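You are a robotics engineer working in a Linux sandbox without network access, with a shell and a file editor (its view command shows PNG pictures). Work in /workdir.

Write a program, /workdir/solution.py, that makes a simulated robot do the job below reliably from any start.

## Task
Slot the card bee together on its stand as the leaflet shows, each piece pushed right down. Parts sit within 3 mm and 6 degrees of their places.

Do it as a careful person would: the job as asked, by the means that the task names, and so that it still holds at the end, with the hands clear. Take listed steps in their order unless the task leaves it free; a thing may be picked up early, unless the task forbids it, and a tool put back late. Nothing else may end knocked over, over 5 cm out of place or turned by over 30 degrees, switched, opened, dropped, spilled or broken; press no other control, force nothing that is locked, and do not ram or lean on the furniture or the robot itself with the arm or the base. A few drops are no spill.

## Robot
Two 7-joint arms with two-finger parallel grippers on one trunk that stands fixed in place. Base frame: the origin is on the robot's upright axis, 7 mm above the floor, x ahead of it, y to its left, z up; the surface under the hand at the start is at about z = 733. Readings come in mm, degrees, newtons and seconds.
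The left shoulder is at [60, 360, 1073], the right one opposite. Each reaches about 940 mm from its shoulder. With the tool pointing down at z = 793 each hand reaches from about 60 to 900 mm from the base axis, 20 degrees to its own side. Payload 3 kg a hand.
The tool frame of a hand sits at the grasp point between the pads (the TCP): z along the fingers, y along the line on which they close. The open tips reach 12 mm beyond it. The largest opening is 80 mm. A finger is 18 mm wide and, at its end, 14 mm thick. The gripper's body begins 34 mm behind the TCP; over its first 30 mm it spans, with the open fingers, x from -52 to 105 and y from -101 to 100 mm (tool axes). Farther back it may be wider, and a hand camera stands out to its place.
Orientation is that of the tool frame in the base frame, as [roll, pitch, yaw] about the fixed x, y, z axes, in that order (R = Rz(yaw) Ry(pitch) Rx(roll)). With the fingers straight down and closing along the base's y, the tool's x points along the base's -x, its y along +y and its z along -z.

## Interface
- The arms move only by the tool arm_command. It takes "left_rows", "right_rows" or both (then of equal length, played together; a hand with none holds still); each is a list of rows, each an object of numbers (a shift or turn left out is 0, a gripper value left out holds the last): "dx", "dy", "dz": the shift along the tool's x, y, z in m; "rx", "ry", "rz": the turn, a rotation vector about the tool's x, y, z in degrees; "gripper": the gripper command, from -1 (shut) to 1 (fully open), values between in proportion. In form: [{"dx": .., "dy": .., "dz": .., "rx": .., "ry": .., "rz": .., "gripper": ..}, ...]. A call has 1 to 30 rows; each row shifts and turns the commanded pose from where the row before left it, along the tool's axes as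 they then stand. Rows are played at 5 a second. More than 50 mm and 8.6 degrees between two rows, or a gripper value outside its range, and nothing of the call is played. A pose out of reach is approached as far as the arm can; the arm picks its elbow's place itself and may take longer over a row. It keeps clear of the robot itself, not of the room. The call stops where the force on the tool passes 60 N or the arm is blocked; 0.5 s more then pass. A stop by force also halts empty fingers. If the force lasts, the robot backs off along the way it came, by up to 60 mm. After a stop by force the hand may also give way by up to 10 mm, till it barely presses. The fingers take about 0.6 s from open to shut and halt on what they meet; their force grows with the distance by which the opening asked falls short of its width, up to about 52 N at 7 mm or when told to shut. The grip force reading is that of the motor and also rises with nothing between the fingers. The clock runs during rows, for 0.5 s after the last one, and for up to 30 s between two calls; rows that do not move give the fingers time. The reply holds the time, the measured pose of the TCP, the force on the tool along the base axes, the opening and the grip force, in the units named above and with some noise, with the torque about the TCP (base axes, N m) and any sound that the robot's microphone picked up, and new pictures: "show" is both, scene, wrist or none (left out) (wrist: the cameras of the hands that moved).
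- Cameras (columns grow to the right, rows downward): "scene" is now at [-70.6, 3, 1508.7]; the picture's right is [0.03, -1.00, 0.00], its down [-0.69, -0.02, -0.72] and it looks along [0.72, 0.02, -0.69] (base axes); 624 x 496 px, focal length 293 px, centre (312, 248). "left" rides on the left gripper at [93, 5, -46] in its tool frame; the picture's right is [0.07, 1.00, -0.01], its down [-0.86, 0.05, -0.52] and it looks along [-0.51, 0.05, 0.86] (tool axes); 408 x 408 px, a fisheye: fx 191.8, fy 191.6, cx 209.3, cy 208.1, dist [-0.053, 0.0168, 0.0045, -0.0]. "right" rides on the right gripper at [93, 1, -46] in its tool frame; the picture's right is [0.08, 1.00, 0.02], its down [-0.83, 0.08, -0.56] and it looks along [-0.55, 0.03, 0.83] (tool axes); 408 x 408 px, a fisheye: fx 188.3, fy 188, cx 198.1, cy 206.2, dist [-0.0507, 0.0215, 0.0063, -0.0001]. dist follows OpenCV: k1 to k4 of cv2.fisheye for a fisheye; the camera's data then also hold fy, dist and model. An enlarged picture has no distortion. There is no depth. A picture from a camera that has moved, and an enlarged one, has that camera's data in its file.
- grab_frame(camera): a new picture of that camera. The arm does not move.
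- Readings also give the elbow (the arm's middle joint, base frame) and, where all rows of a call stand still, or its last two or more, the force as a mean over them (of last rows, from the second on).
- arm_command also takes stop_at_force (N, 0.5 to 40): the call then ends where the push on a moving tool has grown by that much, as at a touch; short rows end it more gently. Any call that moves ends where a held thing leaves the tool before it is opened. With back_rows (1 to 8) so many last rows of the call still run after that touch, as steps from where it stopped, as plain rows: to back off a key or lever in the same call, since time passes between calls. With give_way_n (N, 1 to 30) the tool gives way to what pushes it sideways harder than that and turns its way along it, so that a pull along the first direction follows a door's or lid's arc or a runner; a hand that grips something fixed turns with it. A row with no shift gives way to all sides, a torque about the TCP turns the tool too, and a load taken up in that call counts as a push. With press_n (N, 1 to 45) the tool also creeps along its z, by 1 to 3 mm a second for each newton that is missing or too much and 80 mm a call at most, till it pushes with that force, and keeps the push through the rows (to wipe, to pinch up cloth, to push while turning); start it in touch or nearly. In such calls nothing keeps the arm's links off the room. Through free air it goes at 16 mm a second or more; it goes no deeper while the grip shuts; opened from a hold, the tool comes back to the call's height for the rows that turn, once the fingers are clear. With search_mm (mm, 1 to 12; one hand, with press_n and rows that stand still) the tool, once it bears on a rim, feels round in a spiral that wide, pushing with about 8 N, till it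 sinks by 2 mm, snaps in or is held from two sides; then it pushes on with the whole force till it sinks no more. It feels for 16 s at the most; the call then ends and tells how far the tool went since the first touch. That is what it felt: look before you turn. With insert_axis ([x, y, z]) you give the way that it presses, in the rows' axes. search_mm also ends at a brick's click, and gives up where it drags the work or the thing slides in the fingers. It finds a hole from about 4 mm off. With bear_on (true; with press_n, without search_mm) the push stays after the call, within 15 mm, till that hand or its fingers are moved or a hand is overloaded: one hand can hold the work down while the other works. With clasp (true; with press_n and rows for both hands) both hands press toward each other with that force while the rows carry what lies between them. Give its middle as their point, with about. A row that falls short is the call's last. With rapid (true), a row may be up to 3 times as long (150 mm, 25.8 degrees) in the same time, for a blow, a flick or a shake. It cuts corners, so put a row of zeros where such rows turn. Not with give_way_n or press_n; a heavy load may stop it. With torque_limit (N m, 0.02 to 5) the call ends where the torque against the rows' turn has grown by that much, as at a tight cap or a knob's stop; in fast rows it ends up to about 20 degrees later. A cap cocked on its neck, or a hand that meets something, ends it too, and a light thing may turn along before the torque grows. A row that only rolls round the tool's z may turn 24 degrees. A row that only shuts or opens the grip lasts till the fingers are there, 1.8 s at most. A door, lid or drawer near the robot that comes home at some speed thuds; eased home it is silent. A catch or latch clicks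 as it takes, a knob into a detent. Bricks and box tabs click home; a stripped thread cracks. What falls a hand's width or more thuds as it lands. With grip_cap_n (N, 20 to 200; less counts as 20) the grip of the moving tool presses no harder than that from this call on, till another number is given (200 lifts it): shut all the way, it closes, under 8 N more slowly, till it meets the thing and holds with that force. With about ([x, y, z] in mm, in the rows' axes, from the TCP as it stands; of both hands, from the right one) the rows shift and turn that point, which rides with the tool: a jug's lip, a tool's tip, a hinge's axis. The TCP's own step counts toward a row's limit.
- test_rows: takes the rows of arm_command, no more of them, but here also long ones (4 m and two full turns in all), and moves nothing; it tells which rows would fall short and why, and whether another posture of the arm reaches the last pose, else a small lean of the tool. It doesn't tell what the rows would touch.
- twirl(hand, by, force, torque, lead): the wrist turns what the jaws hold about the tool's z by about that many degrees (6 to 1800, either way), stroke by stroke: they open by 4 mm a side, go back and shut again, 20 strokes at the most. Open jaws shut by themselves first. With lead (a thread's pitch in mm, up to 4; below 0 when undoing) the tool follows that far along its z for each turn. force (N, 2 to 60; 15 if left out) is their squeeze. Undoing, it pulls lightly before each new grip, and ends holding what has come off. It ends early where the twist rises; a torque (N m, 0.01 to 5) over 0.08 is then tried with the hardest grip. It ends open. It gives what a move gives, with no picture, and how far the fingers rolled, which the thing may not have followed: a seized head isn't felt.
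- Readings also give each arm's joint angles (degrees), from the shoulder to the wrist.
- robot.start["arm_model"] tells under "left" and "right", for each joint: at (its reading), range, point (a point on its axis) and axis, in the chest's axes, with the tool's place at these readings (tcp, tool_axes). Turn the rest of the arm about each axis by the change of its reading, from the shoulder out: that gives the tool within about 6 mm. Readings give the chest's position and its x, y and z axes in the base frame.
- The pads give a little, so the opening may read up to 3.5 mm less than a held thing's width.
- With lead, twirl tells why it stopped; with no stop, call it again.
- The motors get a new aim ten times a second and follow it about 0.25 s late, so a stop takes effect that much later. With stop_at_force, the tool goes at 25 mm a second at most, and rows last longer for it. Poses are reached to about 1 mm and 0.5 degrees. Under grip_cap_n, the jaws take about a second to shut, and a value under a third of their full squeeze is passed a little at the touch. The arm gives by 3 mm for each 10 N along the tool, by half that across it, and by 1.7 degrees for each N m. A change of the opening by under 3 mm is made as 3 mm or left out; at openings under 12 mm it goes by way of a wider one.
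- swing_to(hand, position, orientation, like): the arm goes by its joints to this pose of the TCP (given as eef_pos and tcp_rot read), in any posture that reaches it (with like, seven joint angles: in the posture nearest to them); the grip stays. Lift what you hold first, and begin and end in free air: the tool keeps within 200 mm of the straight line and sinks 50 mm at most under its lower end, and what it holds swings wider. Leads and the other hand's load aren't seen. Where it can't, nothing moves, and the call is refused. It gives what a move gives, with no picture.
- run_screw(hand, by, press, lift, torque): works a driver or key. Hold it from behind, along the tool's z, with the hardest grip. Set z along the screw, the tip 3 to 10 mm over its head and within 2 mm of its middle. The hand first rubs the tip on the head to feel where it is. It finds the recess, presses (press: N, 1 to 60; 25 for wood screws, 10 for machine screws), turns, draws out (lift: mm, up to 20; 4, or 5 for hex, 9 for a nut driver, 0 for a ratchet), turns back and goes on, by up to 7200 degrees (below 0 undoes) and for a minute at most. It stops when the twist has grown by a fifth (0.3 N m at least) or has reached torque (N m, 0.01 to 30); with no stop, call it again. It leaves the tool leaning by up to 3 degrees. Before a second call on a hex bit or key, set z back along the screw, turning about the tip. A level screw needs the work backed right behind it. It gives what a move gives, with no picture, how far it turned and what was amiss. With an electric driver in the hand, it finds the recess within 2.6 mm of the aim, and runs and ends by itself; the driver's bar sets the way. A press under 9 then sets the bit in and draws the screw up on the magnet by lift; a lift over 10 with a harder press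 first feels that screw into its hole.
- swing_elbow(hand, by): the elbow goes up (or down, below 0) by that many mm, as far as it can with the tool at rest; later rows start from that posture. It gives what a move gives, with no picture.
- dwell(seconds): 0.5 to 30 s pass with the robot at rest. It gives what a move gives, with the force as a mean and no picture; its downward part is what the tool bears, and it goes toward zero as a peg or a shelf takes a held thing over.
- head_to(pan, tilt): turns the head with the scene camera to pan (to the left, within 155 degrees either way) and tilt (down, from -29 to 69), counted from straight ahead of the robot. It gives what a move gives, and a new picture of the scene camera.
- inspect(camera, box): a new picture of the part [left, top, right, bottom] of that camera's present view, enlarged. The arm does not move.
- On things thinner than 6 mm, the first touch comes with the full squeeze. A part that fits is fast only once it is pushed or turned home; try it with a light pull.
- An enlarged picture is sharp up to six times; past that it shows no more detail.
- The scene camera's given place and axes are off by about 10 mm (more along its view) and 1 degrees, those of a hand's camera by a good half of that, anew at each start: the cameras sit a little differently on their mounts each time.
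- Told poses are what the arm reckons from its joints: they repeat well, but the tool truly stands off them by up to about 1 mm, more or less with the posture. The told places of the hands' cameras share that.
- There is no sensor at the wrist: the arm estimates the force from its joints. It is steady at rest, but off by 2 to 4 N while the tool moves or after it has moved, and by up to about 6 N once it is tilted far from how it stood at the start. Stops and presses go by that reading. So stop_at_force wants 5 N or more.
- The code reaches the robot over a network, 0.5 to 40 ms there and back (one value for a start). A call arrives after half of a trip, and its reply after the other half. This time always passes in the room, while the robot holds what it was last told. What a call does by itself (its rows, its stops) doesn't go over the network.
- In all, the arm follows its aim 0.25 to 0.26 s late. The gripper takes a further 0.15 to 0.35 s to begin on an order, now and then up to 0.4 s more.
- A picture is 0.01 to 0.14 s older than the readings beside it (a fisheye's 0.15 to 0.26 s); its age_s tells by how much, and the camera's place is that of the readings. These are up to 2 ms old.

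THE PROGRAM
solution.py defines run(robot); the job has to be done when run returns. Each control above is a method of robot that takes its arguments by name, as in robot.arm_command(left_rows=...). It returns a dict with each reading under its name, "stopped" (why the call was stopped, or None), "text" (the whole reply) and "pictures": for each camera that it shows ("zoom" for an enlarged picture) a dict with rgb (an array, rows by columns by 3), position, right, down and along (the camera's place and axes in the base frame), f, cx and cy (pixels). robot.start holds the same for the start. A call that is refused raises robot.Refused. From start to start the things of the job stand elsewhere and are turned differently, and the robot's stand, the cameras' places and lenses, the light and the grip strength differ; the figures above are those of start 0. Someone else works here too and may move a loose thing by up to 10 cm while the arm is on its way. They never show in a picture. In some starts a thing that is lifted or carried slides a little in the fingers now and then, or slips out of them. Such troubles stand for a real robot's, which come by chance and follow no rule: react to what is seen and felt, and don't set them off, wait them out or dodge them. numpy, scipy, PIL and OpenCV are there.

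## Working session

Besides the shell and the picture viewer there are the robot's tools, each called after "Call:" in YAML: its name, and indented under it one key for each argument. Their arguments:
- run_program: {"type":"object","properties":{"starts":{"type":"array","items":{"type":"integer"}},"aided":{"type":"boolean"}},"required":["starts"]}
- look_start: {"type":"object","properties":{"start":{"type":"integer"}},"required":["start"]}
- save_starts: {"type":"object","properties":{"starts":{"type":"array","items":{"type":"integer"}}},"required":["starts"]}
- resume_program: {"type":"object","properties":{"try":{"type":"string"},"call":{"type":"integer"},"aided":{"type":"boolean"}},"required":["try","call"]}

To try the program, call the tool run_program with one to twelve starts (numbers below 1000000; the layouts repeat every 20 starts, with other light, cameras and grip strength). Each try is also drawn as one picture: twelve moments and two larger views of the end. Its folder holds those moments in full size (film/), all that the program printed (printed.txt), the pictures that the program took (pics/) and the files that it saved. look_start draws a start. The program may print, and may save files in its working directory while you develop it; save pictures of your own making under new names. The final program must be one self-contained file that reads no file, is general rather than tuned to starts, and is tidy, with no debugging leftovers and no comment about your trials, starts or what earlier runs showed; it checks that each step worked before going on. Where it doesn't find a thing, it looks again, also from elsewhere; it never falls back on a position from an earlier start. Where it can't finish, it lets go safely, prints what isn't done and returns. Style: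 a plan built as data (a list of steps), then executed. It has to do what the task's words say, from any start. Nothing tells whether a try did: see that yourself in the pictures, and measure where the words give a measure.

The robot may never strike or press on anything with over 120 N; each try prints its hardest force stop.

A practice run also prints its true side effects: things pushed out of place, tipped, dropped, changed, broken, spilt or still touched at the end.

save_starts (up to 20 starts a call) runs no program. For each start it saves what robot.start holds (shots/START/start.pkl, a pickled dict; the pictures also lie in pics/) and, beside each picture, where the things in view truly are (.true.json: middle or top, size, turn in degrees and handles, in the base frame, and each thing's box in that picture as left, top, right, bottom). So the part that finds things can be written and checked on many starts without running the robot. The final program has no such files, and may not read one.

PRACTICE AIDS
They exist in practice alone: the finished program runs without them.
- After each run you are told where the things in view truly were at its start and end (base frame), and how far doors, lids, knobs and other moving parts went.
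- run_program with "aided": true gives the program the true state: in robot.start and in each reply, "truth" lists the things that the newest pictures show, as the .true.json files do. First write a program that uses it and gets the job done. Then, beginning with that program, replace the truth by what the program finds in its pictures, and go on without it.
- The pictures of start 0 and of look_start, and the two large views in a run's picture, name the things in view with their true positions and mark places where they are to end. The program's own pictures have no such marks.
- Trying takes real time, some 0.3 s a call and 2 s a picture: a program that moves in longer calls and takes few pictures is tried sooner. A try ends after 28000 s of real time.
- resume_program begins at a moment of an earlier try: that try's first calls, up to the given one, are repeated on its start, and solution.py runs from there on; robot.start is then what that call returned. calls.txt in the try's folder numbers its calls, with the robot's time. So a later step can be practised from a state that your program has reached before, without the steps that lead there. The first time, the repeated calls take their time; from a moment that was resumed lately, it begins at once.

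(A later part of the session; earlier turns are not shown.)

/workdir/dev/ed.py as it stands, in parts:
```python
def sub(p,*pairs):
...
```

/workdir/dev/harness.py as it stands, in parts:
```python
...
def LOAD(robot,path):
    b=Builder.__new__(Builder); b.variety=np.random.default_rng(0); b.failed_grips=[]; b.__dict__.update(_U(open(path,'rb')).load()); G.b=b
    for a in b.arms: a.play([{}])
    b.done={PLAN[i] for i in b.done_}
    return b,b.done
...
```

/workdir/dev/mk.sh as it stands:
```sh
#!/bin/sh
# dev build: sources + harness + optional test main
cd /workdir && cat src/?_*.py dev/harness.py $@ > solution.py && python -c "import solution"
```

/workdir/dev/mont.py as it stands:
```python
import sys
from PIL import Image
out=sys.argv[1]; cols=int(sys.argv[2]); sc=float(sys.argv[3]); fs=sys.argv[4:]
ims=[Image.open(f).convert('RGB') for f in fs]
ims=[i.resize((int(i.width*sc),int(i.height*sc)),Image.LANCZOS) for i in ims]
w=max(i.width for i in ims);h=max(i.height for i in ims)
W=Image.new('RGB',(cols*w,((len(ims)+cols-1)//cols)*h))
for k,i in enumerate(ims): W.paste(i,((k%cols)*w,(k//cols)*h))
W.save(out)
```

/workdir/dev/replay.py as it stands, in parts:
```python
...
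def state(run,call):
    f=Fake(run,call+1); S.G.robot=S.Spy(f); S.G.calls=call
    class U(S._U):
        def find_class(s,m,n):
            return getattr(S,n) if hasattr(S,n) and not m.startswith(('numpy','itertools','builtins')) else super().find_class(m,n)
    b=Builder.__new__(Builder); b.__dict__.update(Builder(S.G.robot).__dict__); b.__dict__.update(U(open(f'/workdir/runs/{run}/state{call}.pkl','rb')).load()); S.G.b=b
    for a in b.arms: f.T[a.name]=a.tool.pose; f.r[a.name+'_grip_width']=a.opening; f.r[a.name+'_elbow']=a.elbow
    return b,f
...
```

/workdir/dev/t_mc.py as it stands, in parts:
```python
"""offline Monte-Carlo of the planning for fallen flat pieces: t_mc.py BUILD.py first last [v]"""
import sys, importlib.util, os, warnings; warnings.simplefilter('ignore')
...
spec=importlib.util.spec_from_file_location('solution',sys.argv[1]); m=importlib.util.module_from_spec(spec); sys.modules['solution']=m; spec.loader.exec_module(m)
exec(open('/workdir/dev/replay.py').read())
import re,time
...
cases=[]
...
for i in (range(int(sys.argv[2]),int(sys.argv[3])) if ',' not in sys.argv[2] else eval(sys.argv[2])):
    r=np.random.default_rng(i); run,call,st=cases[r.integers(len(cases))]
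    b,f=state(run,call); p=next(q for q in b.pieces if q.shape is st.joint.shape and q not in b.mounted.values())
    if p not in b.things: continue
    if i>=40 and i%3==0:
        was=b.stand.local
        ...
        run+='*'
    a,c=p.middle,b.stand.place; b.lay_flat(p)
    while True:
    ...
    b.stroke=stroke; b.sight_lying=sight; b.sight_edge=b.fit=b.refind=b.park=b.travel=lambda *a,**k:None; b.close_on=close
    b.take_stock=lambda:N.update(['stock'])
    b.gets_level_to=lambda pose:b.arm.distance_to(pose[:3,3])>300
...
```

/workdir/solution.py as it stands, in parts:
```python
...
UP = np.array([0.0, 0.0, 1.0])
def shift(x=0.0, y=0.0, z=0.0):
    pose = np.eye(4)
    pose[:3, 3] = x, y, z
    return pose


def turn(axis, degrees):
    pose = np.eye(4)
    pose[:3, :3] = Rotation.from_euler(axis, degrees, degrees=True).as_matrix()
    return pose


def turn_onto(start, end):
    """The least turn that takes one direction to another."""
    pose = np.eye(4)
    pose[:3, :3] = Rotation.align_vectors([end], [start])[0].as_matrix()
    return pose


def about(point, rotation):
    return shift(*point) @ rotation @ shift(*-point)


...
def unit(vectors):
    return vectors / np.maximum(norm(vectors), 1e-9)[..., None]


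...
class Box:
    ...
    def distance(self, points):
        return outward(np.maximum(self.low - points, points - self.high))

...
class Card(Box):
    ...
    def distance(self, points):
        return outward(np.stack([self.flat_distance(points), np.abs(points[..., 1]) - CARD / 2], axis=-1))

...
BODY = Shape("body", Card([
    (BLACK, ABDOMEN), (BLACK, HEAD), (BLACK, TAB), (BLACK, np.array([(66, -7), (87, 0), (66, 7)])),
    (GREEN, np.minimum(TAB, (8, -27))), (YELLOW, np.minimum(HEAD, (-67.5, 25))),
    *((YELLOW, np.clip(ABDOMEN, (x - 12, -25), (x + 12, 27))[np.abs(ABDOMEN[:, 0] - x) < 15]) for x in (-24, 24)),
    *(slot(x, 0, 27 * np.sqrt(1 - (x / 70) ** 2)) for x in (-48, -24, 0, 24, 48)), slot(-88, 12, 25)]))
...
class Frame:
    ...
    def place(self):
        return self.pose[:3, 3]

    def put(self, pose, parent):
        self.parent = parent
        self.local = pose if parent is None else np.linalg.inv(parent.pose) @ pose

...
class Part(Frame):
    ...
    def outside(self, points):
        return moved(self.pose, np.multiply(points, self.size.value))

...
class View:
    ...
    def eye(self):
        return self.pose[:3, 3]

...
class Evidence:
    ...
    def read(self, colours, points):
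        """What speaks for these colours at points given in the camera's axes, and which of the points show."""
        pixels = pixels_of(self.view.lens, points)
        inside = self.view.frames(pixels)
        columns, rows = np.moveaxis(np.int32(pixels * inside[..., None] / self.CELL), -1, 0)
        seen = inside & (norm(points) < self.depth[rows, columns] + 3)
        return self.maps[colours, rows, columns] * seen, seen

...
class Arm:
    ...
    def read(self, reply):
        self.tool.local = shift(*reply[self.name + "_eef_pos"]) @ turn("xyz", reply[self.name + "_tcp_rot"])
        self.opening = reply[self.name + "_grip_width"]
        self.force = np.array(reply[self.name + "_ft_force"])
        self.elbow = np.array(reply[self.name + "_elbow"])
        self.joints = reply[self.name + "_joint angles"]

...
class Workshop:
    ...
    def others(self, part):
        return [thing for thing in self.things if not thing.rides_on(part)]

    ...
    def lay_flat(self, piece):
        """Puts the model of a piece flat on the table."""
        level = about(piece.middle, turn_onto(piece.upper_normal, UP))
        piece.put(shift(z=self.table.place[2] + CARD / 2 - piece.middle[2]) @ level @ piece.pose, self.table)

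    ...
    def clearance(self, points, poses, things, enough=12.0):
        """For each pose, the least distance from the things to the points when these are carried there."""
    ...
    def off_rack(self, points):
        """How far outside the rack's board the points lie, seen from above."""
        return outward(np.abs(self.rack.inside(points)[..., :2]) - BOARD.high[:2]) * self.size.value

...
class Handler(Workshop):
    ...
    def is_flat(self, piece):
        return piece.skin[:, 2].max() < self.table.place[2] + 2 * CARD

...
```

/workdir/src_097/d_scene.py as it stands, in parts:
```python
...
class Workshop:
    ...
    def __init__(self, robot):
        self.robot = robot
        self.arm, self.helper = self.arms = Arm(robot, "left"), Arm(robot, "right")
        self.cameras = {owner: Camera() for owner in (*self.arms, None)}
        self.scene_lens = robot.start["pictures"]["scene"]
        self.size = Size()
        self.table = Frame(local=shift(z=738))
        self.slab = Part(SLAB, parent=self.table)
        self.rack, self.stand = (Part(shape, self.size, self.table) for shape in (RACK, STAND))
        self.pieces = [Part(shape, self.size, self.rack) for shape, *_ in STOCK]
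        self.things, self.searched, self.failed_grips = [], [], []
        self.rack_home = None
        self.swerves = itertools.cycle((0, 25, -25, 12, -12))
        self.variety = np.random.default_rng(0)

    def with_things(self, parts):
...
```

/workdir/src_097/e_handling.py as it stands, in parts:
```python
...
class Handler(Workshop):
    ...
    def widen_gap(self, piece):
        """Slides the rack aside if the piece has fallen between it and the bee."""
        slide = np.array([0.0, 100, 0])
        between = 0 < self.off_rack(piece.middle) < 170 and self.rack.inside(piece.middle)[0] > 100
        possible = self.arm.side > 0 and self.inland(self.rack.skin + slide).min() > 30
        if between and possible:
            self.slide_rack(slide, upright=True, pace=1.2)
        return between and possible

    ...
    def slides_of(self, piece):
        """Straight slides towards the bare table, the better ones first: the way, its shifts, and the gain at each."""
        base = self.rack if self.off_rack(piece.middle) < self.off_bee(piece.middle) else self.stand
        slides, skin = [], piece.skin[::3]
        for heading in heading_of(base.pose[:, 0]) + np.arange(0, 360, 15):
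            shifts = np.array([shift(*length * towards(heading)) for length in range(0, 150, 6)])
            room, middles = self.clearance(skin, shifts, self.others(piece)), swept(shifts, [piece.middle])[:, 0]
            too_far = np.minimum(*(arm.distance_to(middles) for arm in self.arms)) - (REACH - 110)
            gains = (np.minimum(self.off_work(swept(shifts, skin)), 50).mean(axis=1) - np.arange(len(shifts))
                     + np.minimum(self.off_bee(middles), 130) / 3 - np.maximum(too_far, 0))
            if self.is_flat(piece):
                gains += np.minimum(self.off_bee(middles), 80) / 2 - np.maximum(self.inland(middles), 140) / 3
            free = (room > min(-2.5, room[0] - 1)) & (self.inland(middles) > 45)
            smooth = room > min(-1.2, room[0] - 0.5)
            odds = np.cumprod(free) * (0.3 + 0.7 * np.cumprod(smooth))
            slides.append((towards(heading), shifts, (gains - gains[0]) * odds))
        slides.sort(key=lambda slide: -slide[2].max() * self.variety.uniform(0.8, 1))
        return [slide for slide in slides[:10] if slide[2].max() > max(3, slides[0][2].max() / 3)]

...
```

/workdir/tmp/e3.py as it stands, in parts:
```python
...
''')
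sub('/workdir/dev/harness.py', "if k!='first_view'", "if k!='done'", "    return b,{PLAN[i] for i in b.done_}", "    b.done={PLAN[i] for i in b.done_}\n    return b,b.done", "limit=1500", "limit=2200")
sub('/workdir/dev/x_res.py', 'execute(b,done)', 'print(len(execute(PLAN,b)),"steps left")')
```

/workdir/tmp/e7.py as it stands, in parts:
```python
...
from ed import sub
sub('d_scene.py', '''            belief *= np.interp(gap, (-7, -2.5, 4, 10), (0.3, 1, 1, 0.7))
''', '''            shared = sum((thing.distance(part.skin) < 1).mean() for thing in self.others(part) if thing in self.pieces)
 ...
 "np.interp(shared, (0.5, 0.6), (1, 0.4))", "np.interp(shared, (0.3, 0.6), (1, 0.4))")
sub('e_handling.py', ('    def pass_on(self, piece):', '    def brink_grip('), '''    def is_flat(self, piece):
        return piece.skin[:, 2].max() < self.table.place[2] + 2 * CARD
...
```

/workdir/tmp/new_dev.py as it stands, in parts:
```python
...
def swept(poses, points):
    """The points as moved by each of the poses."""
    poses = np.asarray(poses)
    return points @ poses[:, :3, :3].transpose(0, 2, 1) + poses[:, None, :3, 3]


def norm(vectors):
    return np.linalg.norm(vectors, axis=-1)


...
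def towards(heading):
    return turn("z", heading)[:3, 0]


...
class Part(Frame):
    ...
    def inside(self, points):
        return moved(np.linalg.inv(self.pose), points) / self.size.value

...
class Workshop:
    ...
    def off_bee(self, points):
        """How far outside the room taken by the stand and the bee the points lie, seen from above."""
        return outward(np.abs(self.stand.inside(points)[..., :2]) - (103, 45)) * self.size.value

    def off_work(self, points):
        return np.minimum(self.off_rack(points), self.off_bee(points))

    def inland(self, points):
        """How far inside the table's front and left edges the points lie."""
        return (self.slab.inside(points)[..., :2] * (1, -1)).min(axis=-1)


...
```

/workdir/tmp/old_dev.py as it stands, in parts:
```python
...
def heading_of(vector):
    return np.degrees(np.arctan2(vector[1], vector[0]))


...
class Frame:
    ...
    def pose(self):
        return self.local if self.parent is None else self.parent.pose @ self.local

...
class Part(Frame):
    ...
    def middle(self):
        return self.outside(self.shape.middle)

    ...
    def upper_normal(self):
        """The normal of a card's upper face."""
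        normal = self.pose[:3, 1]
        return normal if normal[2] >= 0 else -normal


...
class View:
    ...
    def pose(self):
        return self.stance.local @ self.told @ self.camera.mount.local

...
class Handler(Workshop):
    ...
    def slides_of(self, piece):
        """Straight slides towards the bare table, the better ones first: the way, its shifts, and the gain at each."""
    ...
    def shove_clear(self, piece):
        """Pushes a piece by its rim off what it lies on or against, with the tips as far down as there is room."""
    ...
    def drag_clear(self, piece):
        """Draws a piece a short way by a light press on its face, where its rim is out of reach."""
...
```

```bash
cd /workdir && sh dev/lg.sh 099_start1112; ls runs/099_start1112/*.pkl; sed -n '/^BODY/,/^[A-Z_]* = /p' src/a_geometry.py | head -30
```

```text
16|12s refind stand [ 501.1 -170.4 741.6] [0.96] [d001]
26|23s refind rack [672.7 172. 741.6] [0.86, 0.87, 0.84, 0, 0.86, 0.92, 0.89, 0.94, 0.82, 0.95] [d002]
40|46s seek body [736. -40. 744.6] [699.7 -30.9 753.5] [0.12, -0.12, 0.99] 0.8633961081504822 [d003]
46|68s slide body -1.8 2.0 42 31 [-28. -10.8]
52|78s stroke left [755.4 -19.8 758.6] 51 42 26 -3.2 [ 0.2 0.2 -0.1] [ 1.8 -0.7 -0.8]
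69|93s refind stand [ 500.9 -170.7 741.6] [0.96] [d005]
79|104s refind rack [672.9 172. 741.6] [0.85, 0.88, 0.84, 0.83, 0.91, 0.9, 0.95, 0.89, 0.94] [d006]
93|127s seek body [672. -40. 744.6] [667.6 -32.9 754.3] [0.1, -0.16, 0.98] 0.8572361469268799 [d007]
94|142s slide body -1.8 3.3333333333333335 20 22 [-22.4 -8.6]
100|151s stroke left [712.3 -20.6 757.9] 51 20 6 -2.7 [-0.3 0.2 -0.1] [ 1.7 -1.8 0.2]
117|167s refind stand [ 501.1 -170.8 741.6] [0.94] [d008]
127|178s refind rack [672.6 172.1 741.6] [0.84, 0.88, 0.86, 0.87, 0.91, 0.8, 0.94, 0.85, 0.94] [d009]
141|201s seek body [648. -40. 744.6] [640.3 -34.7 754.2] [0.07, -0.17, 0.98] 0.856367290019989 [d010]
141|203s slide [ 0. 100. 0.] (True, True, True, 10)
150|304s stroke left [615.9 327.4 762. ] 81 0 60 -0.7 [-1.7 1.8 -5.3] [ 2.4 -5.2 11.8]
165|341s refind rack [673.1 270.7 741.6] [0.85, 0.85, 0.82, 0.84, 0.92, 0.91, 0.93, 0.93, 0.94] [d011]
178|353s refind stand [ 500.9 -170.8 741.6] [0.96] [d012]
188|364s refind rack [672.8 270.4 741.6] [0.84, 0.83, 0.81, 0.85, 0.92, 0.92, 0.93, 0.85, 0.93] [d013]
201|378s END k 1.055 z 741.6 slab [326.3 653.8 741.6] -1.2 cpu 79
runs/099_start1112/start.pkl
runs/099_start1112/state201.pkl
runs/099_start1112/state40.pkl
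BODY = Shape("body", Card([
    (BLACK, ABDOMEN), (BLACK, HEAD), (BLACK, TAB), (BLACK, np.array([(66, -7), (87, 0), (66, 7)])),
    (GREEN, np.minimum(TAB, (8, -27))), (YELLOW, np.minimum(HEAD, (-67.5, 25))),
    *((YELLOW, np.clip(ABDOMEN, (x - 12, -25), (x + 12, 27))[np.abs(ABDOMEN[:, 0] - x) < 15]) for x in (-24, 24)),
    *(slot(x, 0, 27 * np.sqrt(1 - (x / 70) ** 2)) for x in (-48, -24, 0, 24, 48)), slot(-88, 12, 25)]))
LARGE_DISC = disc("large black disc", BLACK, 38, slot(-17, 22, 35), slot(17, 22, 35))
```

```bash
cd /workdir && python - <<'E'
s=open('dev/t_mc.py').read()
s=s.replace('fallen flat pieces','pieces that lie partly or wholly on the rack')
a=s.index("    a,c=p.middle,b.stand.place"); e=s.index("    info=")
s=s[:a]+'''    from scipy.optimize import linprog
    def rest():
        b.lay_flat(p); q=p.outside(p.shape.skin*(1,0,1)); z0=b.table.place[2]; h=np.zeros(len(q))
        for z in np.arange(0.5,45,1):
            for th in (b.rack,b.stand): h[th.distance(np.c_[q[:,:2],np.full(len(q),z0+z)])<-.2]=z+.5
        A=np.c_[(q-p.middle)[:,:2],np.ones(len(q))]; x=linprog([0,0,1],-A,-h,bounds=[(-1.2,1.2)]*2+[(0,None)]).x
        p.put(shift(z=x[2])@about(p.middle,turn_onto(UP,unit(np.array([-x[0],-x[1],1]))))@p.pose,b.table if b.off_rack(p.middle)>0 else b.rack)
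    a,c=p.middle,b.stand.place; b.lay_flat(p)
    while True:
        x=a+(c-a)*r.uniform(0,.6)+r.normal(0,55,3); p.put(shift(*(x-p.middle)[:2])@about(p.middle,turn('z',r.uniform(0,360)))@p.pose,b.table)
        if b.off_rack(p.skin).min()>-2 or b.off_rack(p.middle)<-45: continue
        rest()
        if b.clearance(p.skin,[np.eye(4)],[t for t in b.others(p) if t is not b.rack])[0]>0.5: break
'''+s[e:]
s=s.replace("    b.take_stock=lambda:N.update(['stock'])","""    def stock():
        N.update(['stock']); rest()
        if b.is_flat(p): raise Done
    b.take_stock=stock
    def take(*a): N['take']+=1; raise Done
    b.take=take""")
s=s.replace("    if i>=40 and i%3==0:","    if 0:")
s=s.replace("run,call,st=cases[r.integers(len(cases))]","run,call,st=(lambda c:c[r.integers(len(c))])([c for c in cases if i%3 or c[2].joint.shape is BODY])")
open('dev/t_mc2.py','w').write(s)
E
sh dev/mk.sh; cp solution.py tmp/old_dev.py; nproc; cat dev/mcs.py
time (for k in 0 1 2 3; do timeout 500 python dev/t_mc2.py /workdir/tmp/old_dev.py $((k*12)) $((k*12+12)) > tmp/mc2_old_$k.txt 2>&1 & done; wait); cat tmp/mc2_old_?.txt
```

```text
2
import sys,re
R=[l for f in sys.argv[1:] for l in open(f)]
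bad=0
for l in R:
    m=re.search(r'\{.*\}',l)
    if not m: print(l[:150].rstrip()); continue
    d=eval(m.group(0))
    if 'FAIL' in d or d.get('trouble') or d.get('stock',0)>4 or d.get('push',0)>17: bad+=1; print(re.sub("[{}':,]|_start",'',l.strip()))
print(len(R),'cases',bad,'shown')
0 054_start819 body [789. 177.] rack -20 bee 310 {'shove': 4, 'stock': 5, 'rack': 1} 47s
1 051_start714 yellow [641.  86.] rack 10 bee 126 {'shove': 1, 'stock': 1} 16s
2 054_start816 yellow [636.  76.] rack -35 bee 185 {'shove': 2, 'stock': 2} 57s
3 054_start816 body [642.  -7.] rack 47 bee 143 {'shove': 2, 'stock': 2} 18s
4 054_start809 yellow [498. -39.] rack 25 bee 101 {'shove': 1, 'stock': 1} 2s
5 054_start804 body [738.  50.] rack -39 bee 289 {'shove': 1, 'stock': 1} 20s
6 054_start802 body [799. 117.] rack 19 bee 232 {'shove': 1, 'stock': 1} 2s
7 088_start1103 small  [532. 182.] rack -2 bee 224 {'shove': 1, 'stock': 1} 23s
8 054_start809 large  [572. -54.] rack 7 bee 150 {'shove': 1, 'stock': 1} 21s
9 054_start800 body [642. -41.] rack 5 bee 155 {'shove': 1, 'stock': 1} 10s
10 054_start813 yellow [526.  -9.] rack 13 bee 130 {'shove': 1, 'stock': 1} 14s
12 054_start807 body [573.  19.] rack -1 bee 139 {'shove': 1, 'stock': 1} 20s
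13 088_start1103 body [675.  34.] rack 38 bee 167 {'shove': 1, 'stock': 1} 8s
14 051_start705 yellow [573.  32.] rack 24 bee 132 {'shove': 1, 'stock': 1} 13s
15 088_start1103 body [733. 126.] rack -24 bee 266 {'shove': 2, 'stock': 2} 42s
16 051_start714 wing [715.  83.] rack 20 bee 182 {'shove': 2, 'stock': 2} 14s
17 054_start813 body [474.  22.] rack 51 bee 140 {'shove': 1, 'stock': 1} 10s
18 088_start1103 body [665.  41.] rack 31 bee 161 {'shove': 1, 'stock': 1} 12s
19 051_start717 yellow [546. 116.] rack 3 bee 110 {'shove': 1, 'stock': 1} 14s
20 054_start819 yellow [571.  81.] rack 12 bee 102 {'shove': 1, 'stock': 1} 13s
21 051_start714 body [608.  24.] rack 69 bee 61 {'shove': 1, 'stock': 2, 'rack': 1} 3s
22 054_start813 yellow [568. -80.] rack 26 bee 124 {'shove': 1, 'stock': 1} 5s
23 051_start703 yellow [559. 103.] rack -28 bee 150 {'shove': 3, 'stock': 3} 61s
24 051_start717 body [795. 181.] rack -12 bee 297 {'shove': 5, 'stock': 6, 'rack': 1} 22s
25 051_start714 small  [622.  91.] rack 5 bee 120 {'shove': 1, 'stock': 1} 12s
26 054_start819 large  [547. 106.] rack 18 bee 123 {'shove': 1, 'stock': 1} 15s
27 051_start703 body [781. 195.] rack 26 bee 347 {'shove': 2, 'stock': 2} 2s
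28 054_start802 yellow [646. 302.] rack -42 bee 290 {'drag': 1, 'stock': 2, 'shove': 1} 102s
29 088_start1103 yellow [559.  43.] rack 25 bee 91 {'shove': 1, 'stock': 1} 3s
30 051_start705 body [731. 162.] rack -2 bee 334 {'shove': 2, 'stock': 2} 10s
31 051_start717 body [831. 161.] rack 27 bee 316 {'trouble': 4, 'FAIL': 1} 11s
36 051_start717 body [728.  70.] rack 2 bee 183 {'shove': 2, 'stock': 3, 'rack': 1} 18s
37 051_start705 small  [586.  81.] rack -20 bee 180 {'shove': 1, 'stock': 1} 22s
38 051_start711 large  [530. -53.] rack 5 bee 115 {'shove': 1, 'stock': 1} 12s
39 088_start1107 body [674.   4.] rack 3 bee 219 {'shove': 2, 'stock': 2} 34s
40 051_start717 large  [711. 386.] rack 13 bee 411 {'shove': 1, 'stock': 1} 24s
41 054_start802 yellow [602. 122.] rack 15 bee 105 {'shove': 1, 'stock': 1} 18s
real	8m20.025s
user	16m23.120s
sys	0m1.424s
```

```bash
cd /workdir && cat > dev/t_1112.py <<'E'
import sys, importlib.util, os, warnings; warnings.simplefilter('ignore')
spec=importlib.util.spec_from_file_location('solution',sys.argv[1]); m=importlib.util.module_from_spec(spec); sys.modules['solution']=m; spec.loader.exec_module(m)
exec(open('/workdir/dev/replay.py').read())
from scipy.optimize import linprog
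import time
def rest():
    b.lay_flat(p); q=p.outside(p.shape.skin*(1,0,1)); z0=b.table.place[2]; h=np.zeros(len(q))
    for z in np.arange(0.5,45,1):
        for th in (b.rack,b.stand): h[th.distance(np.c_[q[:,:2],np.full(len(q),z0+z)])<-.2]=z+.5
    A=np.c_[(q-p.middle)[:,:2],np.ones(len(q))]; x=linprog([0,0,1],-A,-h,bounds=[(-1.2,1.2)]*2+[(0,None)]).x
    p.put(shift(z=x[2])@about(p.middle,turn_onto(UP,unit(np.array([-x[0],-x[1],1]))))@p.pose,b.table if b.off_rack(p.middle)>0 else b.rack)
for rack,body,yaw in (((672.6,172.1),(640.3,-34.7),-114),((672.8,270.4),(659,23),-111),((676,367),(660,117),-108)):
    b,f=state('099_start1112',40); p=next(q for q in b.pieces if q.shape is BODY)
    b.rack.put(shift(*(rack-b.rack.place[:2]))@b.rack.pose,b.table)
    b.lay_flat(p); p.put(shift(*(body-p.middle[:2]))@about(p.middle,turn('z',yaw-heading_of(p.pose[:,0])))@p.pose,b.table); rest()
    b.stroke=lambda *a,**k:None
    for k in range(4):
        t=time.process_time()
        print(p.middle,p.upper_normal.round(2).tolist(),b.off_rack(p.skin).min().round(),b.is_flat(p),[(round(heading_of(w)),round(g.max())) for w,s,g in b.slides_of(p)])
        if b.is_flat(p) or not (b.shove_clear(p) or b.drag_clear(p)): break
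        rest()
    print()
E
python dev/t_1112.py /workdir/tmp/old_dev.py
```

```text
Traceback (most recent call last):
  File "/workdir/dev/t_1112.py", line 13, in <module>
    b,f=state('099_start1112',40); p=next(q for q in b.pieces if q.shape is BODY)
        ~~~~~^^^^^^^^^^^^^^^^^^^^
  File "<string>", line 38, in state
  File "/workdir/tmp/old_dev.py", line 2100, in __init__
    super().__init__(robot)
    ~~~~~~~~~~~~~~~~^^^^^^^
  File "/workdir/tmp/old_dev.py", line 938, in __init__
    self.arm, self.helper = self.arms = Arm(robot, "left"), Arm(robot, "right")
                                        ~~~^^^^^^^^^^^^^^^
  File "/workdir/tmp/old_dev.py", line 769, in __init__
    self.lens = robot.start["pictures"][name]
                ~~~~~~~~~~~~~~~~~~~~~~~^^^^^^
KeyError: 'left'
```

```bash
cd /workdir && cp runs/098_start1112/start.pkl tmp/start1112.pkl && sed -i "s#^for rack,body,yaw#_load=pickle.load; pickle.load=lambda fh:_load(open('/workdir/tmp/start1112.pkl','rb'))\nfor rack,body,yaw#" dev/t_1112.py && python dev/t_1112.py /workdir/tmp/old_dev.py
```

```text
[640.3 -34.7 754.8] [0.09, -0.16, 0.98] -37.0 False []

[659.  23. 747.] [0.03, -0.05, 1.0] -1.0 False [(-129, 16), (-174, 16), (-114, 15), (171, 15), (-159, 16), (-144, 16), (156, 14), (141, 13), (-99, 12), (126, 7)]
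41|6s slide body -1.8 1.0 20 16 [-28.  -10.8]
[631.   12.2 743.1] [-0.0, -0.0, 1.0] 14.0 True [(171, 8), (-174, 4), (156, 4), (-159, 4), (-144, 4)]

[660.  117.  743.1] [0.0, 0.0, 1.0] 1.0 True [(-174, 28), (171, 24), (-159, 22), (-144, 14)]
```

```bash
cd /workdir && sed -i 's/(659,23)/(663,45)/; s/(660,117)/(664,139)/' dev/t_1112.py && python dev/t_1112.py /workdir/tmp/old_dev.py && python - <<'E'
import sys; sys.path.insert(0,'dev')
from ed import sub
sub('e_handling.py',
'''            gains = (np.minimum(self.off_work(swept(shifts, skin)), 50).mean(axis=1) - np.arange(len(shifts))
''','''            gaps = np.minimum(self.off_work(swept(shifts, skin)), 50)
            gains = (gaps.mean(axis=1) + np.minimum(gaps.min(axis=1), 15) / 2 - np.arange(len(shifts))
''',
'''        between = 0 < self.off_rack(piece.middle) < 170 and self.rack.inside(piece.middle)[0] > 100
''','''        between = self.is_flat(piece) and self.off_rack(piece.middle) < 170 and self.rack.inside(piece.middle)[0] > 100
''')
E
sh dev/mk.sh; cp solution.py tmp/new_dev.py; echo NEW; python dev/t_1112.py /workdir/tmp/new_dev.py;  timeout 300 python dev/t_mc2.py /workdir/tmp/new_dev.py 0,21,24,31,36 0 v
```

```text
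[640.3 -34.7 754.8] [0.09, -0.16, 0.98] -37.0 False []

[663.   45.  752.7] [0.08, -0.13, 0.99] -23.0 False [(-129, 11), (-144, 12), (-114, 11), (-174, 11), (-159, 11), (171, 9), (141, 8), (-99, 7), (156, 5), (111, 4)]
41|11s slide body -1.8 2.0 42 11 [-17.9  -1.9]
[645.1  43.1 753.4] [0.09, -0.14, 0.99] -18.0 False []

[664. 139. 753.] [0.09, -0.13, 0.99] -21.0 False []

NEW
[640.3 -34.7 754.8] [0.09, -0.16, 0.98] -37.0 False [(-69, 28), (-84, 25), (-99, 20), (-114, 14), (-54, 16)]
41|7s slide body -1.8 3.3333333333333335 20 16 [ 42.4 -58.2]
[682.7 -92.9 743.1] [-0.0, 0.0, 1.0] 13.0 True [(-174, 14), (-159, 14), (-129, 13), (-114, 12), (-144, 14), (171, 13), (156, 9), (-99, 10), (-84, 6)]

[663.   45.  752.7] [0.08, -0.13, 0.99] -23.0 False [(-129, 30), (-114, 30), (-144, 30), (-99, 26), (-159, 24), (-174, 14), (-84, 14)]
41|20s slide body -1.8 2.0 42 14 [-65.6  -6.9]
[597.4  38.1 747.3] [0.04, -0.06, 1.0] -7.0 False [(-69, 9), (-54, 9), (-84, 8), (-39, 7), (-99, 6), (-114, 4)]
42|24s slide body -1.8 2.0 20 9 [ 17.7 -24.3]
[615.   13.8 743.1] [-0.0, 0.0, 1.0] 15.0 True [(171, 11)]

[664. 139. 753.] [0.09, -0.13, 0.99] -21.0 False [(-99, 19), (-114, 19), (-129, 18), (-84, 19), (-144, 16), (-69, 16), (-159, 13), (-54, 10)]
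41|28s slide body -1.8 5.333333333333333 20 10 [ 17.7 -24.3]
[681.7 114.7 743.1] [-0.0, -0.0, 1.0] 0.0 True [(-174, 36), (-159, 31), (171, 24), (-144, 24), (-129, 17)]

86|14s slide body -1.8 2.0 0 12 [ -50.8 -134.7]
87|25s slide body -1.8 2.0 0 26 [-35.5  -5.8]
88|82s slide body 1.6 0 12 17 [-10.6 -28.1]
89|92s slide body -1.8 2.0 42 9 [ 12.4 -27.3]
0 054_start819 body [789. 177.] rack -20 bee 310 {'shove': 3, 'stock': 4, 'drag': 1} 91s
84|94s slide body -1.8 1.0 20 19 [-143.4   13.1]
21 051_start714 body [608.  24.] rack 69 bee 61 {'shove': 1, 'stock': 1} 1s
83|108s slide body -1.8 0.0 0 39 [ -35.9 -139.5]
84|110s slide body -1.8 3.3333333333333335 20 20 [-41.3 -24.4]
85|116s slide body -1.8 2.0 20 12 [-17.3  -4.8]
86|121s slide body -1.8 2.0 42 17 [ 14.5 -52. ]
24 051_start717 body [795. 181.] rack -12 bee 297 {'shove': 4, 'stock': 4} 27s
82|125s TROUBLE there is no room for the fingers at the body
82|127s TROUBLE there is no room for the fingers at the body
82|130s TROUBLE there is no room for the fingers at the body
82|132s TROUBLE there is no room for the fingers at the body
31 051_start717 body [831. 161.] rack 27 bee 316 {'trouble': 4, 'FAIL': 1} 11s
83|143s slide body -1.8 2.0 -20 30 [-36.2 -21.4]
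84|156s slide body -1.8 1.0 0 25 [-31.  -18.3]
85|158s slide body -1.8 2.0 0 6 [-12.   -0.1]
86|163s slide body -1.8 0.0 -20 4 [-11.6  -3.2]
86|165s TROUBLE there is no room for the fingers at the body
86|167s TROUBLE there is no room for the fingers at the body
86|168s TROUBLE there is no room for the fingers at the body
86|170s TROUBLE there is no room for the fingers at the body
36 051_start717 body [728.  70.] rack 2 bee 183 {'shove': 4, 'stock': 4, 'trouble': 4, 'FAIL': 1} 37s
```

```bash
cd /workdir && python dev/mont.py tmp/m.png 2 1.4 tmp/mc31.png tmp/mc36.png
```

```text
(no output)
```

View /workdir/tmp/m.png

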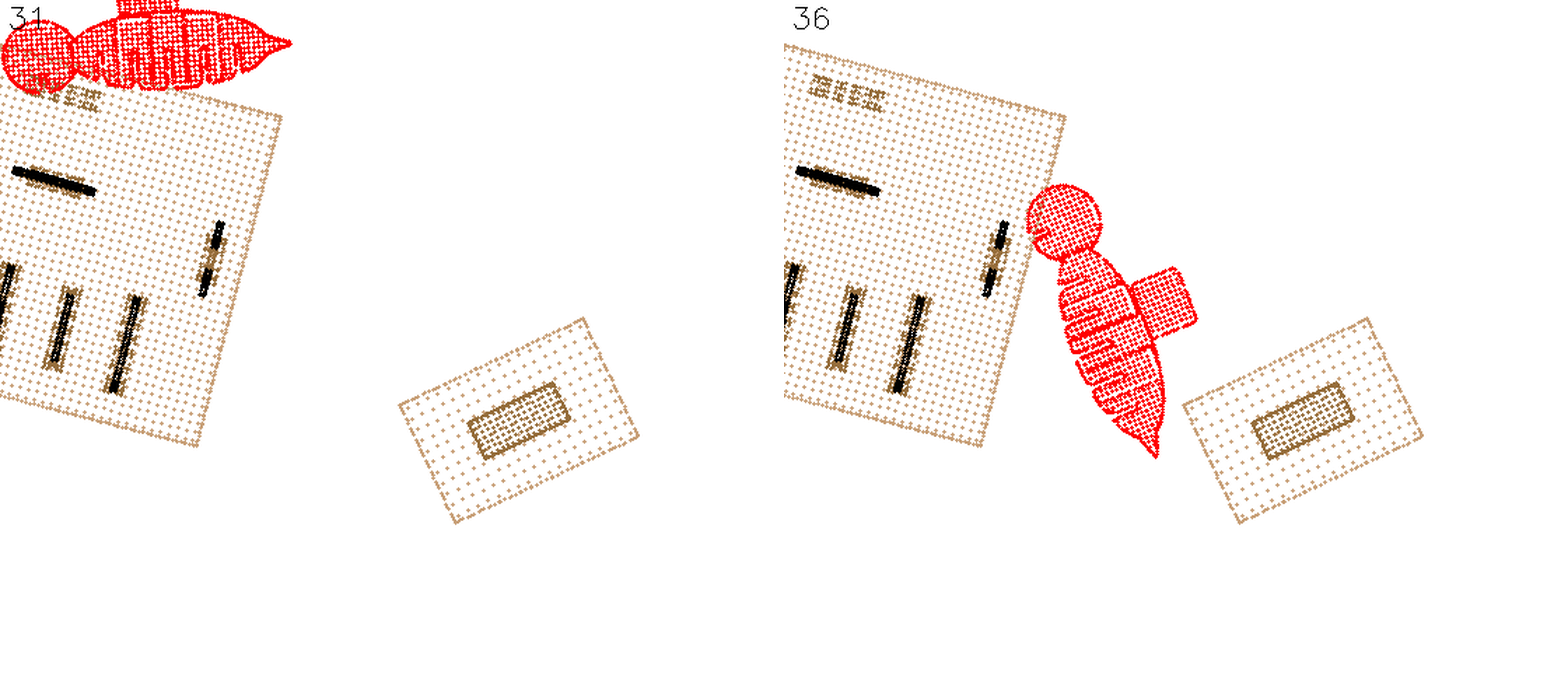

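```bash
cd /workdir && python - <<'E'
import sys; sys.path.insert(0,'dev')
from ed import sub
sub('e_handling.py',
'''            gains = (gaps.mean(axis=1) + np.minimum(gaps.min(axis=1), 15) / 2 - np.arange(len(shifts))
                     + np.minimum(self.off_bee(middles), 130) / 3 - np.maximum(too_far, 0))
            if self.is_flat(piece):
                gains += np.minimum(self.off_bee(middles), 80) / 2 - np.maximum(self.inland(middles), 140) / 3
''','''            gains = (gaps.mean(axis=1) + np.minimum(self.off_bee(middles), 130) / 3 - np.maximum(too_far, 0)
                     - np.arange(len(shifts)))
            if self.is_flat(piece):
                gains += np.minimum(self.off_bee(middles), 80) / 2 - np.maximum(self.inland(middles), 140) / 3
            else:  # it comes to lie flat only when its last corner is off
                gains += np.interp(gaps.min(axis=1), (-50, 0, 10), (-20, 0, 20))
''')
E
sh dev/mk.sh; cp solution.py tmp/new_dev.py; (python dev/t_1112.py /workdir/tmp/new_dev.py | cut -c1-110 > tmp/a.txt &  timeout 400 python dev/t_mc2.py /workdir/tmp/new_dev.py 0,21,24,36,2,23 0 v > tmp/b.txt; wait); cat tmp/a.txt tmp/b.txt
```

```text
[640.3 -34.7 754.8] [0.09, -0.16, 0.98] -37.0 False [(-69, 37), (-84, 34), (-99, 31), (-114, 24), (-54, 26)]
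41|7s slide body -1.8 3.3333333333333335 20 26 [ 38.8 -53.4]
[679.1 -88.1 743.1] [-0.0, 0.0, 1.0] 9.0 True [(-174, 12), (-159, 12), (-129, 11), (156, 11), (171, 12), (-114

[663.   45.  752.7] [0.08, -0.13, 0.99] -23.0 False [(-129, 40), (-114, 40), (-99, 36), (-144, 41), (-159, 36)
41|21s slide body -1.8 2.0 42 41 [-38.8 -28.2]
[624.2  16.8 743.1] [-0.0, 0.0, 1.0] 10.0 True [(171, 10), (156, 5)]

[664. 139. 753.] [0.09, -0.13, 0.99] -21.0 False [(-99, 29), (-114, 29), (-129, 29), (-84, 29), (-69, 29), (-1
41|25s slide body -1.8 5.333333333333333 20 16 [ 24.7 -34. ]
[688.7 105.  743.1] [-0.0, -0.0, 1.0] 9.0 True [(-174, 37), (171, 34), (-159, 31), (-144, 25), (-129, 18), (15

86|13s slide body -1.8 2.0 0 8 [ -50.8 -134.7]
87|27s slide body -1.8 1.0 0 86 [ -44.5 -117.9]
0 054_start819 body [789. 177.] rack -20 bee 310 {'shove': 2, 'stock': 2} 26s
84|28s slide body -1.8 1.0 20 29 [-143.4   13.1]
21 051_start714 body [608.  24.] rack 69 bee 61 {'shove': 1, 'stock': 1} 1s
83|36s slide body -1.8 0.0 0 23 [ -35.9 -139.5]
84|38s slide body -1.8 3.3333333333333335 20 21 [-41.3 -24.4]
85|44s slide body -1.8 2.0 20 12 [-17.3  -4.8]
86|47s slide body -1.8 2.0 42 28 [ 14.5 -52. ]
24 051_start717 body [795. 181.] rack -12 bee 297 {'shove': 4, 'stock': 4} 19s
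83|58s slide body -1.8 2.0 -20 30 [-36.2 -21.4]
84|73s slide body -1.8 1.0 0 23 [-31.  -18.3]
85|75s slide body -1.8 2.0 0 6 [-12.   -0.1]
86|80s slide body -1.8 0.0 -20 3 [-11.6  -3.2]
86|82s TROUBLE there is no room for the fingers at the body
86|84s TROUBLE there is no room for the fingers at the body
86|86s TROUBLE there is no room for the fingers at the body
86|88s TROUBLE there is no room for the fingers at the body
36 051_start717 body [728.  70.] rack 2 bee 183 {'shove': 4, 'stock': 4, 'trouble': 4, 'FAIL': 1} 40s
185|113s slide yellow disc -1.8 0.0 0 70 [-94.4 -83.5]
2 054_start816 yellow [636.  76.] rack -35 bee 185 {'shove': 1, 'stock': 1} 25s
187|136s slide yellow disc -1.8 2.0 42 93 [-95.9  -3.3]
23 051_start703 yellow [559. 103.] rack -28 bee 150 {'shove': 1, 'stock': 1} 23s
```

```bash
cd /workdir && python - <<'E'
import sys; sys.path.insert(0,'dev')
from ed import sub
sub('e_handling.py',
'''            gaps = np.minimum(self.off_work(swept(shifts, skin)), 50)
            gains = (gaps.mean(axis=1) + np.minimum(self.off_bee(middles), 130) / 3 - np.maximum(too_far, 0)
                     - np.arange(len(shifts)))
''','''            gains = (np.minimum(self.off_work(swept(shifts, skin)), 50).mean(axis=1) - np.arange(len(shifts))
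                     + np.minimum(self.off_bee(middles), 130) / 3 - np.maximum(too_far, 0))
''',
'''            else:  # it comes to lie flat only when its last corner is off
                gains += np.interp(gaps.min(axis=1), (-50, 0, 10), (-20, 0, 20))
''','''            else:  # it comes to lie flat only when its last corner is off the rack
                gains += np.interp(self.off_rack(swept(shifts, skin)).min(axis=1), (-50, 0, 12), (-20, 0, 22))
''')
E
sh dev/mk.sh; cp solution.py tmp/new_dev.py; (timeout 560 python dev/t_mc2.py /workdir/tmp/new_dev.py 42 80 > tmp/a.txt &  timeout 560 python dev/t_mc2.py /workdir/tmp/new_dev.py 36,0,21,24,3,15,39,81,84,87,90,93,96,99,102,105,108,111,114,117,120,123,126,129,132 0 > tmp/b.txt; wait); cat tmp/a.txt tmp/b.txt | sed "s/[{}':,]\|_start//g"
```

```text
42 051705 body [684. 179.] rack -44 bee 316 drag 1 stock 4 shove 3 129s
43 051714 small  [616. 158.] rack -5 bee 178 shove 1 stock 1 9s
44 054804 body [759.  73.] rack -24 bee 318 shove 5 stock 6 drag 1 227s
45 0881103 body [587.  21.] rack 48 bee 87 shove 1 stock 1 6s
46 051714 small  [632. 241.] rack -29 bee 263 shove 1 stock 1 10s
47 051703 wing [622.  85.] rack -15 bee 159 shove 1 stock 1 2s
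48 051706 body [712. 117.] rack 51 bee 136 shove 1 stock 1 3s
49 051703 yellow [699.  91.] rack -18 bee 218 shove 1 stock 1 15s
50 054813 yellow [524. -49.] rack 28 bee 98 shove 1 stock 1 6s
51 051717 body [785.  45.] rack 17 bee 224 shove 2 stock 2 2s
52 0881103 feeler [605.  38.] rack 32 bee 111 shove 1 stock 1 9s
53 054813 large  [551. -70.] rack 13 bee 114 shove 1 stock 1 8s
54 051714 body [679.  56.] rack 42 bee 139 shove 1 stock 1 13s
55 0881103 small  [541.  80.] rack -8 bee 124 shove 1 stock 1 24s
56 051713 yellow [544. -38.] rack 7 bee 124 shove 1 stock 1 16s
57 051705 body [545.  24.] rack 25 bee 111 shove 1 stock 1 6s
58 051714 small  [641. 131.] rack -27 bee 164 shove 2 stock 2 37s
36 051717 body [728.  70.] rack 2 bee 183 shove 5 stock 5 trouble 4 FAIL 1 41s
0 054819 body [789. 177.] rack -20 bee 310 shove 3 stock 3 trouble 4 FAIL 1 30s
21 051714 body [608.  24.] rack 69 bee 61 shove 1 stock 1 1s
24 051717 body [795. 181.] rack -12 bee 297 shove 4 stock 4 20s
3 054816 body [642.  -7.] rack 47 bee 143 shove 1 stock 1 13s
15 0881103 body [733. 126.] rack -24 bee 266 shove 2 stock 3 drag 1 117s
39 0881107 body [674.   4.] rack 3 bee 219 shove 2 stock 2 35s
81 051705 body [636. -16.] rack 86 bee 151 shove 1 stock 1 3s
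84 054807 body [763. -35.] rack 36 bee 282 shove 1 stock 1 3s
87 054807 body [762. 110.] rack -19 bee 346 trouble 4 FAIL 1 74s
90 054807 body [594.  27.] rack -11 bee 160 shove 2 stock 2 33s
93 0881107 body [790. 182.] rack 10 bee 410 shove 2 stock 2 5s
96 054816 body [786. 171.] rack 11 bee 361 shove 3 stock 3 15s
99 0881107 body [763. 130.] rack -12 bee 357 trouble 4 FAIL 1 14s
102 054800 body [568.  10.] rack 23 bee 121 shove 1 stock 1 9s
105 051714 body [667.  48.] rack 50 bee 124 shove 1 stock 1 4s
108 051703 body [759.  15.] rack 60 bee 234 shove 1 stock 1 1s
111 054802 body [744.  35.] rack 53 bee 148 shove 2 stock 2 4s
114 051706 body [860. 364.] rack 37 bee 415 shove 2 stock 2 4s
117 051706 body [745. 128.] rack 46 bee 169 shove 1 stock 1 8sTraceback (most recent call last):
  File "/workdir/dev/t_mc2.py", line 61, in <module>
    try: b.fetch(p,b.seats_of(st.joint))
         ~~~~~~~^^^^^^^^^^^^^^^^^^^^^^^^
  File "/workdir/tmp/new_dev.py", line 2076, in fetch
    self.retrieve(piece)
    ~~~~~~~~~~~~~^^^^^^^
  File "/workdir/tmp/new_dev.py", line 2060, in retrieve
    if action(piece) or norm(piece.middle - place) > 25:
       ~~~~~~^^^^^^^
  File "/workdir/tmp/new_dev.py", line 2031, in fish_out
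    - 20 * abs(pose[:3, 2] @ piece.upper_normal), pose) for pose in self.pinches_on(piece)]
                                                                    ~~~~~~~~~~~~~~~^^^^^^^
  File "/workdir/tmp/new_dev.py", line 2022, in pinches_on
    points = moved(np.linalg.inv(lane), skin)
                   ~~~~~~~~~~~~~^^^^^^
    ainv = _umath_linalg.inv(a, signature=signature)
    raise LinAlgError("Singular matrix")
numpy.linalg.LinAlgError: Singular matrix
```

```bash
cd /workdir && python - <<'E'
import sys; sys.path.insert(0,'dev')
from ed import sub
sub('e_handling.py',
'''                     + np.minimum(self.off_bee(middles), 130) / 3 - np.maximum(too_far, 0))
''','''                     + np.minimum(self.off_bee(middles), 130) / 3 - np.maximum(too_far, 0) + middles @ self.way_out)
''',
'''                    if action(piece) or norm(piece.middle - place) > 25:
                        return
        finally:
            self.arm, self.helper = self.arms
''','''                    if action(piece) or norm(piece.middle - place) > 25:
                        self.way_out /= 2
                        return
        finally:
            self.arm, self.helper = self.arms
        self.way_out = towards(self.variety.uniform(70, 290))  # from a dead end, any slide is better than none
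''')
sub('d_scene.py','''        self.variety = np.random.default_rng(0)
''','''        self.variety, self.way_out = np.random.default_rng(0), np.zeros(3)
''')
sub('/workdir/dev/harness.py','b.failed_grips=[];','b.failed_grips=[]; b.way_out=np.zeros(3);')
sub('/workdir/dev/t_mc2.py','for k in range(4):','for k in range(10):','-x[0],-x[1],1','1e-4-x[0],-x[1],1')
E
sh dev/mk.sh; cp solution.py tmp/new_dev.py; (timeout 560 python dev/t_mc2.py /workdir/tmp/new_dev.py 36,0,31 0 v > tmp/a.txt &  timeout 560 python dev/t_mc2.py /workdir/tmp/new_dev.py 99,87 0 v > tmp/b.txt; wait); cat tmp/a.txt tmp/b.txt | sed "s/[{}':,]\|_start//g; s/there is no room.*//"; python dev/mont.py tmp/m.png 4 0.75 tmp/mc36.png tmp/mc0.png tmp/mc99.png tmp/mc87.png
```

```text
83|10s slide body -1.8 2.0 -20 30 [-36.2 -21.4]
84|25s slide body -1.8 1.0 0 23 [-31.  -18.3]
85|30s slide body -1.8 2.0 0 6 [-12.   -0.1]
86|34s slide body -1.8 2.0 42 12 [ -6.  -23.2]
87|36s slide body -1.8 0.0 0 3 [-11.8  -2.1]
87|38s TROUBLE 
88|39s slide body -1.8 2.0 0 8 [-9.9  6.8]
36 051717 body [728.  70.] rack 2 bee 183 shove 6 stock 6 trouble 1 38s
86|52s slide body -1.8 2.0 0 8 [ -50.8 -134.7]
87|65s slide body -1.8 1.0 0 91 [ -50.8 -134.7]
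88|66s slide body -1.8 1.0 -20 3 [-11.8  -2.1]
88|67s TROUBLE 
89|67s slide body -1.8 2.0 0 10 [ 27.8 -59.9]
0 054819 body [789. 177.] rack -20 bee 310 shove 4 stock 4 trouble 1 28s
83|85s slide body -1.8 2.0 0 5 [36.   0.4]
31 051717 body [831. 161.] rack 27 bee 316 shove 1 stock 1 17s
89|4s TROUBLE 
90|7s slide body -1.8 3.3333333333333335 0 3 [-17.4 -24.4]
91|8s slide body -1.8 5.333333333333333 20 23 [-41.4  -6.9]
92|22s slide body -1.8 3.3333333333333335 0 10 [-17.8  -3. ]
93|168s slide body 1.3 0 12 3 [-10.5 -28.1]
94|281s slide body 1.3 0 12 5 [ -2.3 -23.9]
95|319s slide body 2.1 0 12 8 [ -2.9 -29.9]
96|343s slide body -1.8 5.333333333333333 0 105 [-62.7 -88. ]
99 0881107 body [763. 130.] rack -12 bee 357 trouble 1 shove 4 stock 7 drag 3 340s
85|361s TROUBLE 
85|379s TROUBLE 
86|394s slide body -1.8 2.0 0 105 [ -10.2 -113.5]
87|408s slide body -1.8 2.0 20 72 [-41.5 -34.6]
88|430s slide body -1.8 0.0 0 125 [-69.1 -98.1]
87 054807 body [762. 110.] rack -19 bee 346 trouble 2 shove 3 stock 3 87s
```

View /workdir/tmp/m.png

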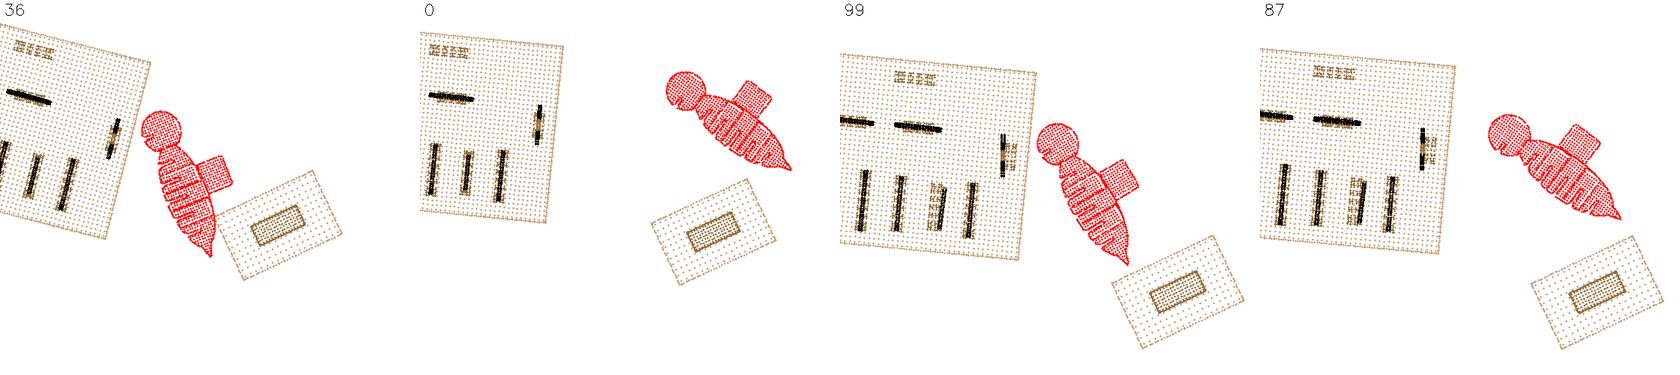

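```bash
cd /workdir && grep -n "def towards" -A3 src/a_geometry.py; sh dev/res.sh 098_start1112 89 4
```

```text
104:def towards(heading):
105-    return turn("z", heading)[:3, 0]
106-
107-
```

Call:
resume_program:
  try: "097_start1112"
  call: 111

```text
start 1112: the program ran to its end; ended at 1023 s after 448 calls; force stops 0; side effects: none; picture: runs/100_start1112/film.png
truly, at the start (base frame, mm): bee stand middle [690.0, -244.0, 758.0], turned -112.0 degrees; card bee body middle [796.0, 28.0, 796.0], turned -99.0 degrees; small black card disc middle [648.0, 140.0, 776.0], turned 77.0 degrees; yellow card disc middle [629.0, 49.0, 783.0], turned 80.0 degrees; large black card disc middle [647.0, 114.0, 786.0], turned 77.0 degrees; yellow card disc middle [618.0, -46.0, 783.0], turned 84.0 degrees; small black card disc middle [625.0, 11.0, 776.0], turned -99.0 degrees; card wing middle [745.0, 115.0, 792.0], turned -99.0 degrees; card wing middle [731.0, 26.0, 792.0], turned -99.0 degrees; card feeler piece middle [681.0, -82.0, 782.0], turned 89.0 degrees; bee parts rack middle [694.0, 32.0, 753.0], turned -99.0 degrees
truly, at the end (base frame, mm): bee stand middle [502.0, -172.0, 758.0], turned -65.0 degrees; card bee body middle [501.0, -171.0, 802.0], turned -65.0 degrees; small black card disc middle [628.0, 280.0, 776.0], turned 77.0 degrees; yellow card disc middle [609.0, 189.0, 783.0], turned 80.0 degrees; large black card disc middle [626.0, 254.0, 786.0], turned 77.0 degrees; yellow card disc middle [597.0, 93.0, 783.0], turned 84.0 degrees; small black card disc middle [604.0, 150.0, 776.0], turned -99.0 degrees; card wing middle [725.0, 255.0, 792.0], turned -99.0 degrees; card wing middle [710.0, 166.0, 792.0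], turned -99.0 degrees; card feeler piece middle [659.0, 59.0, 782.0], turned 91.0 degrees
0 steps left
```

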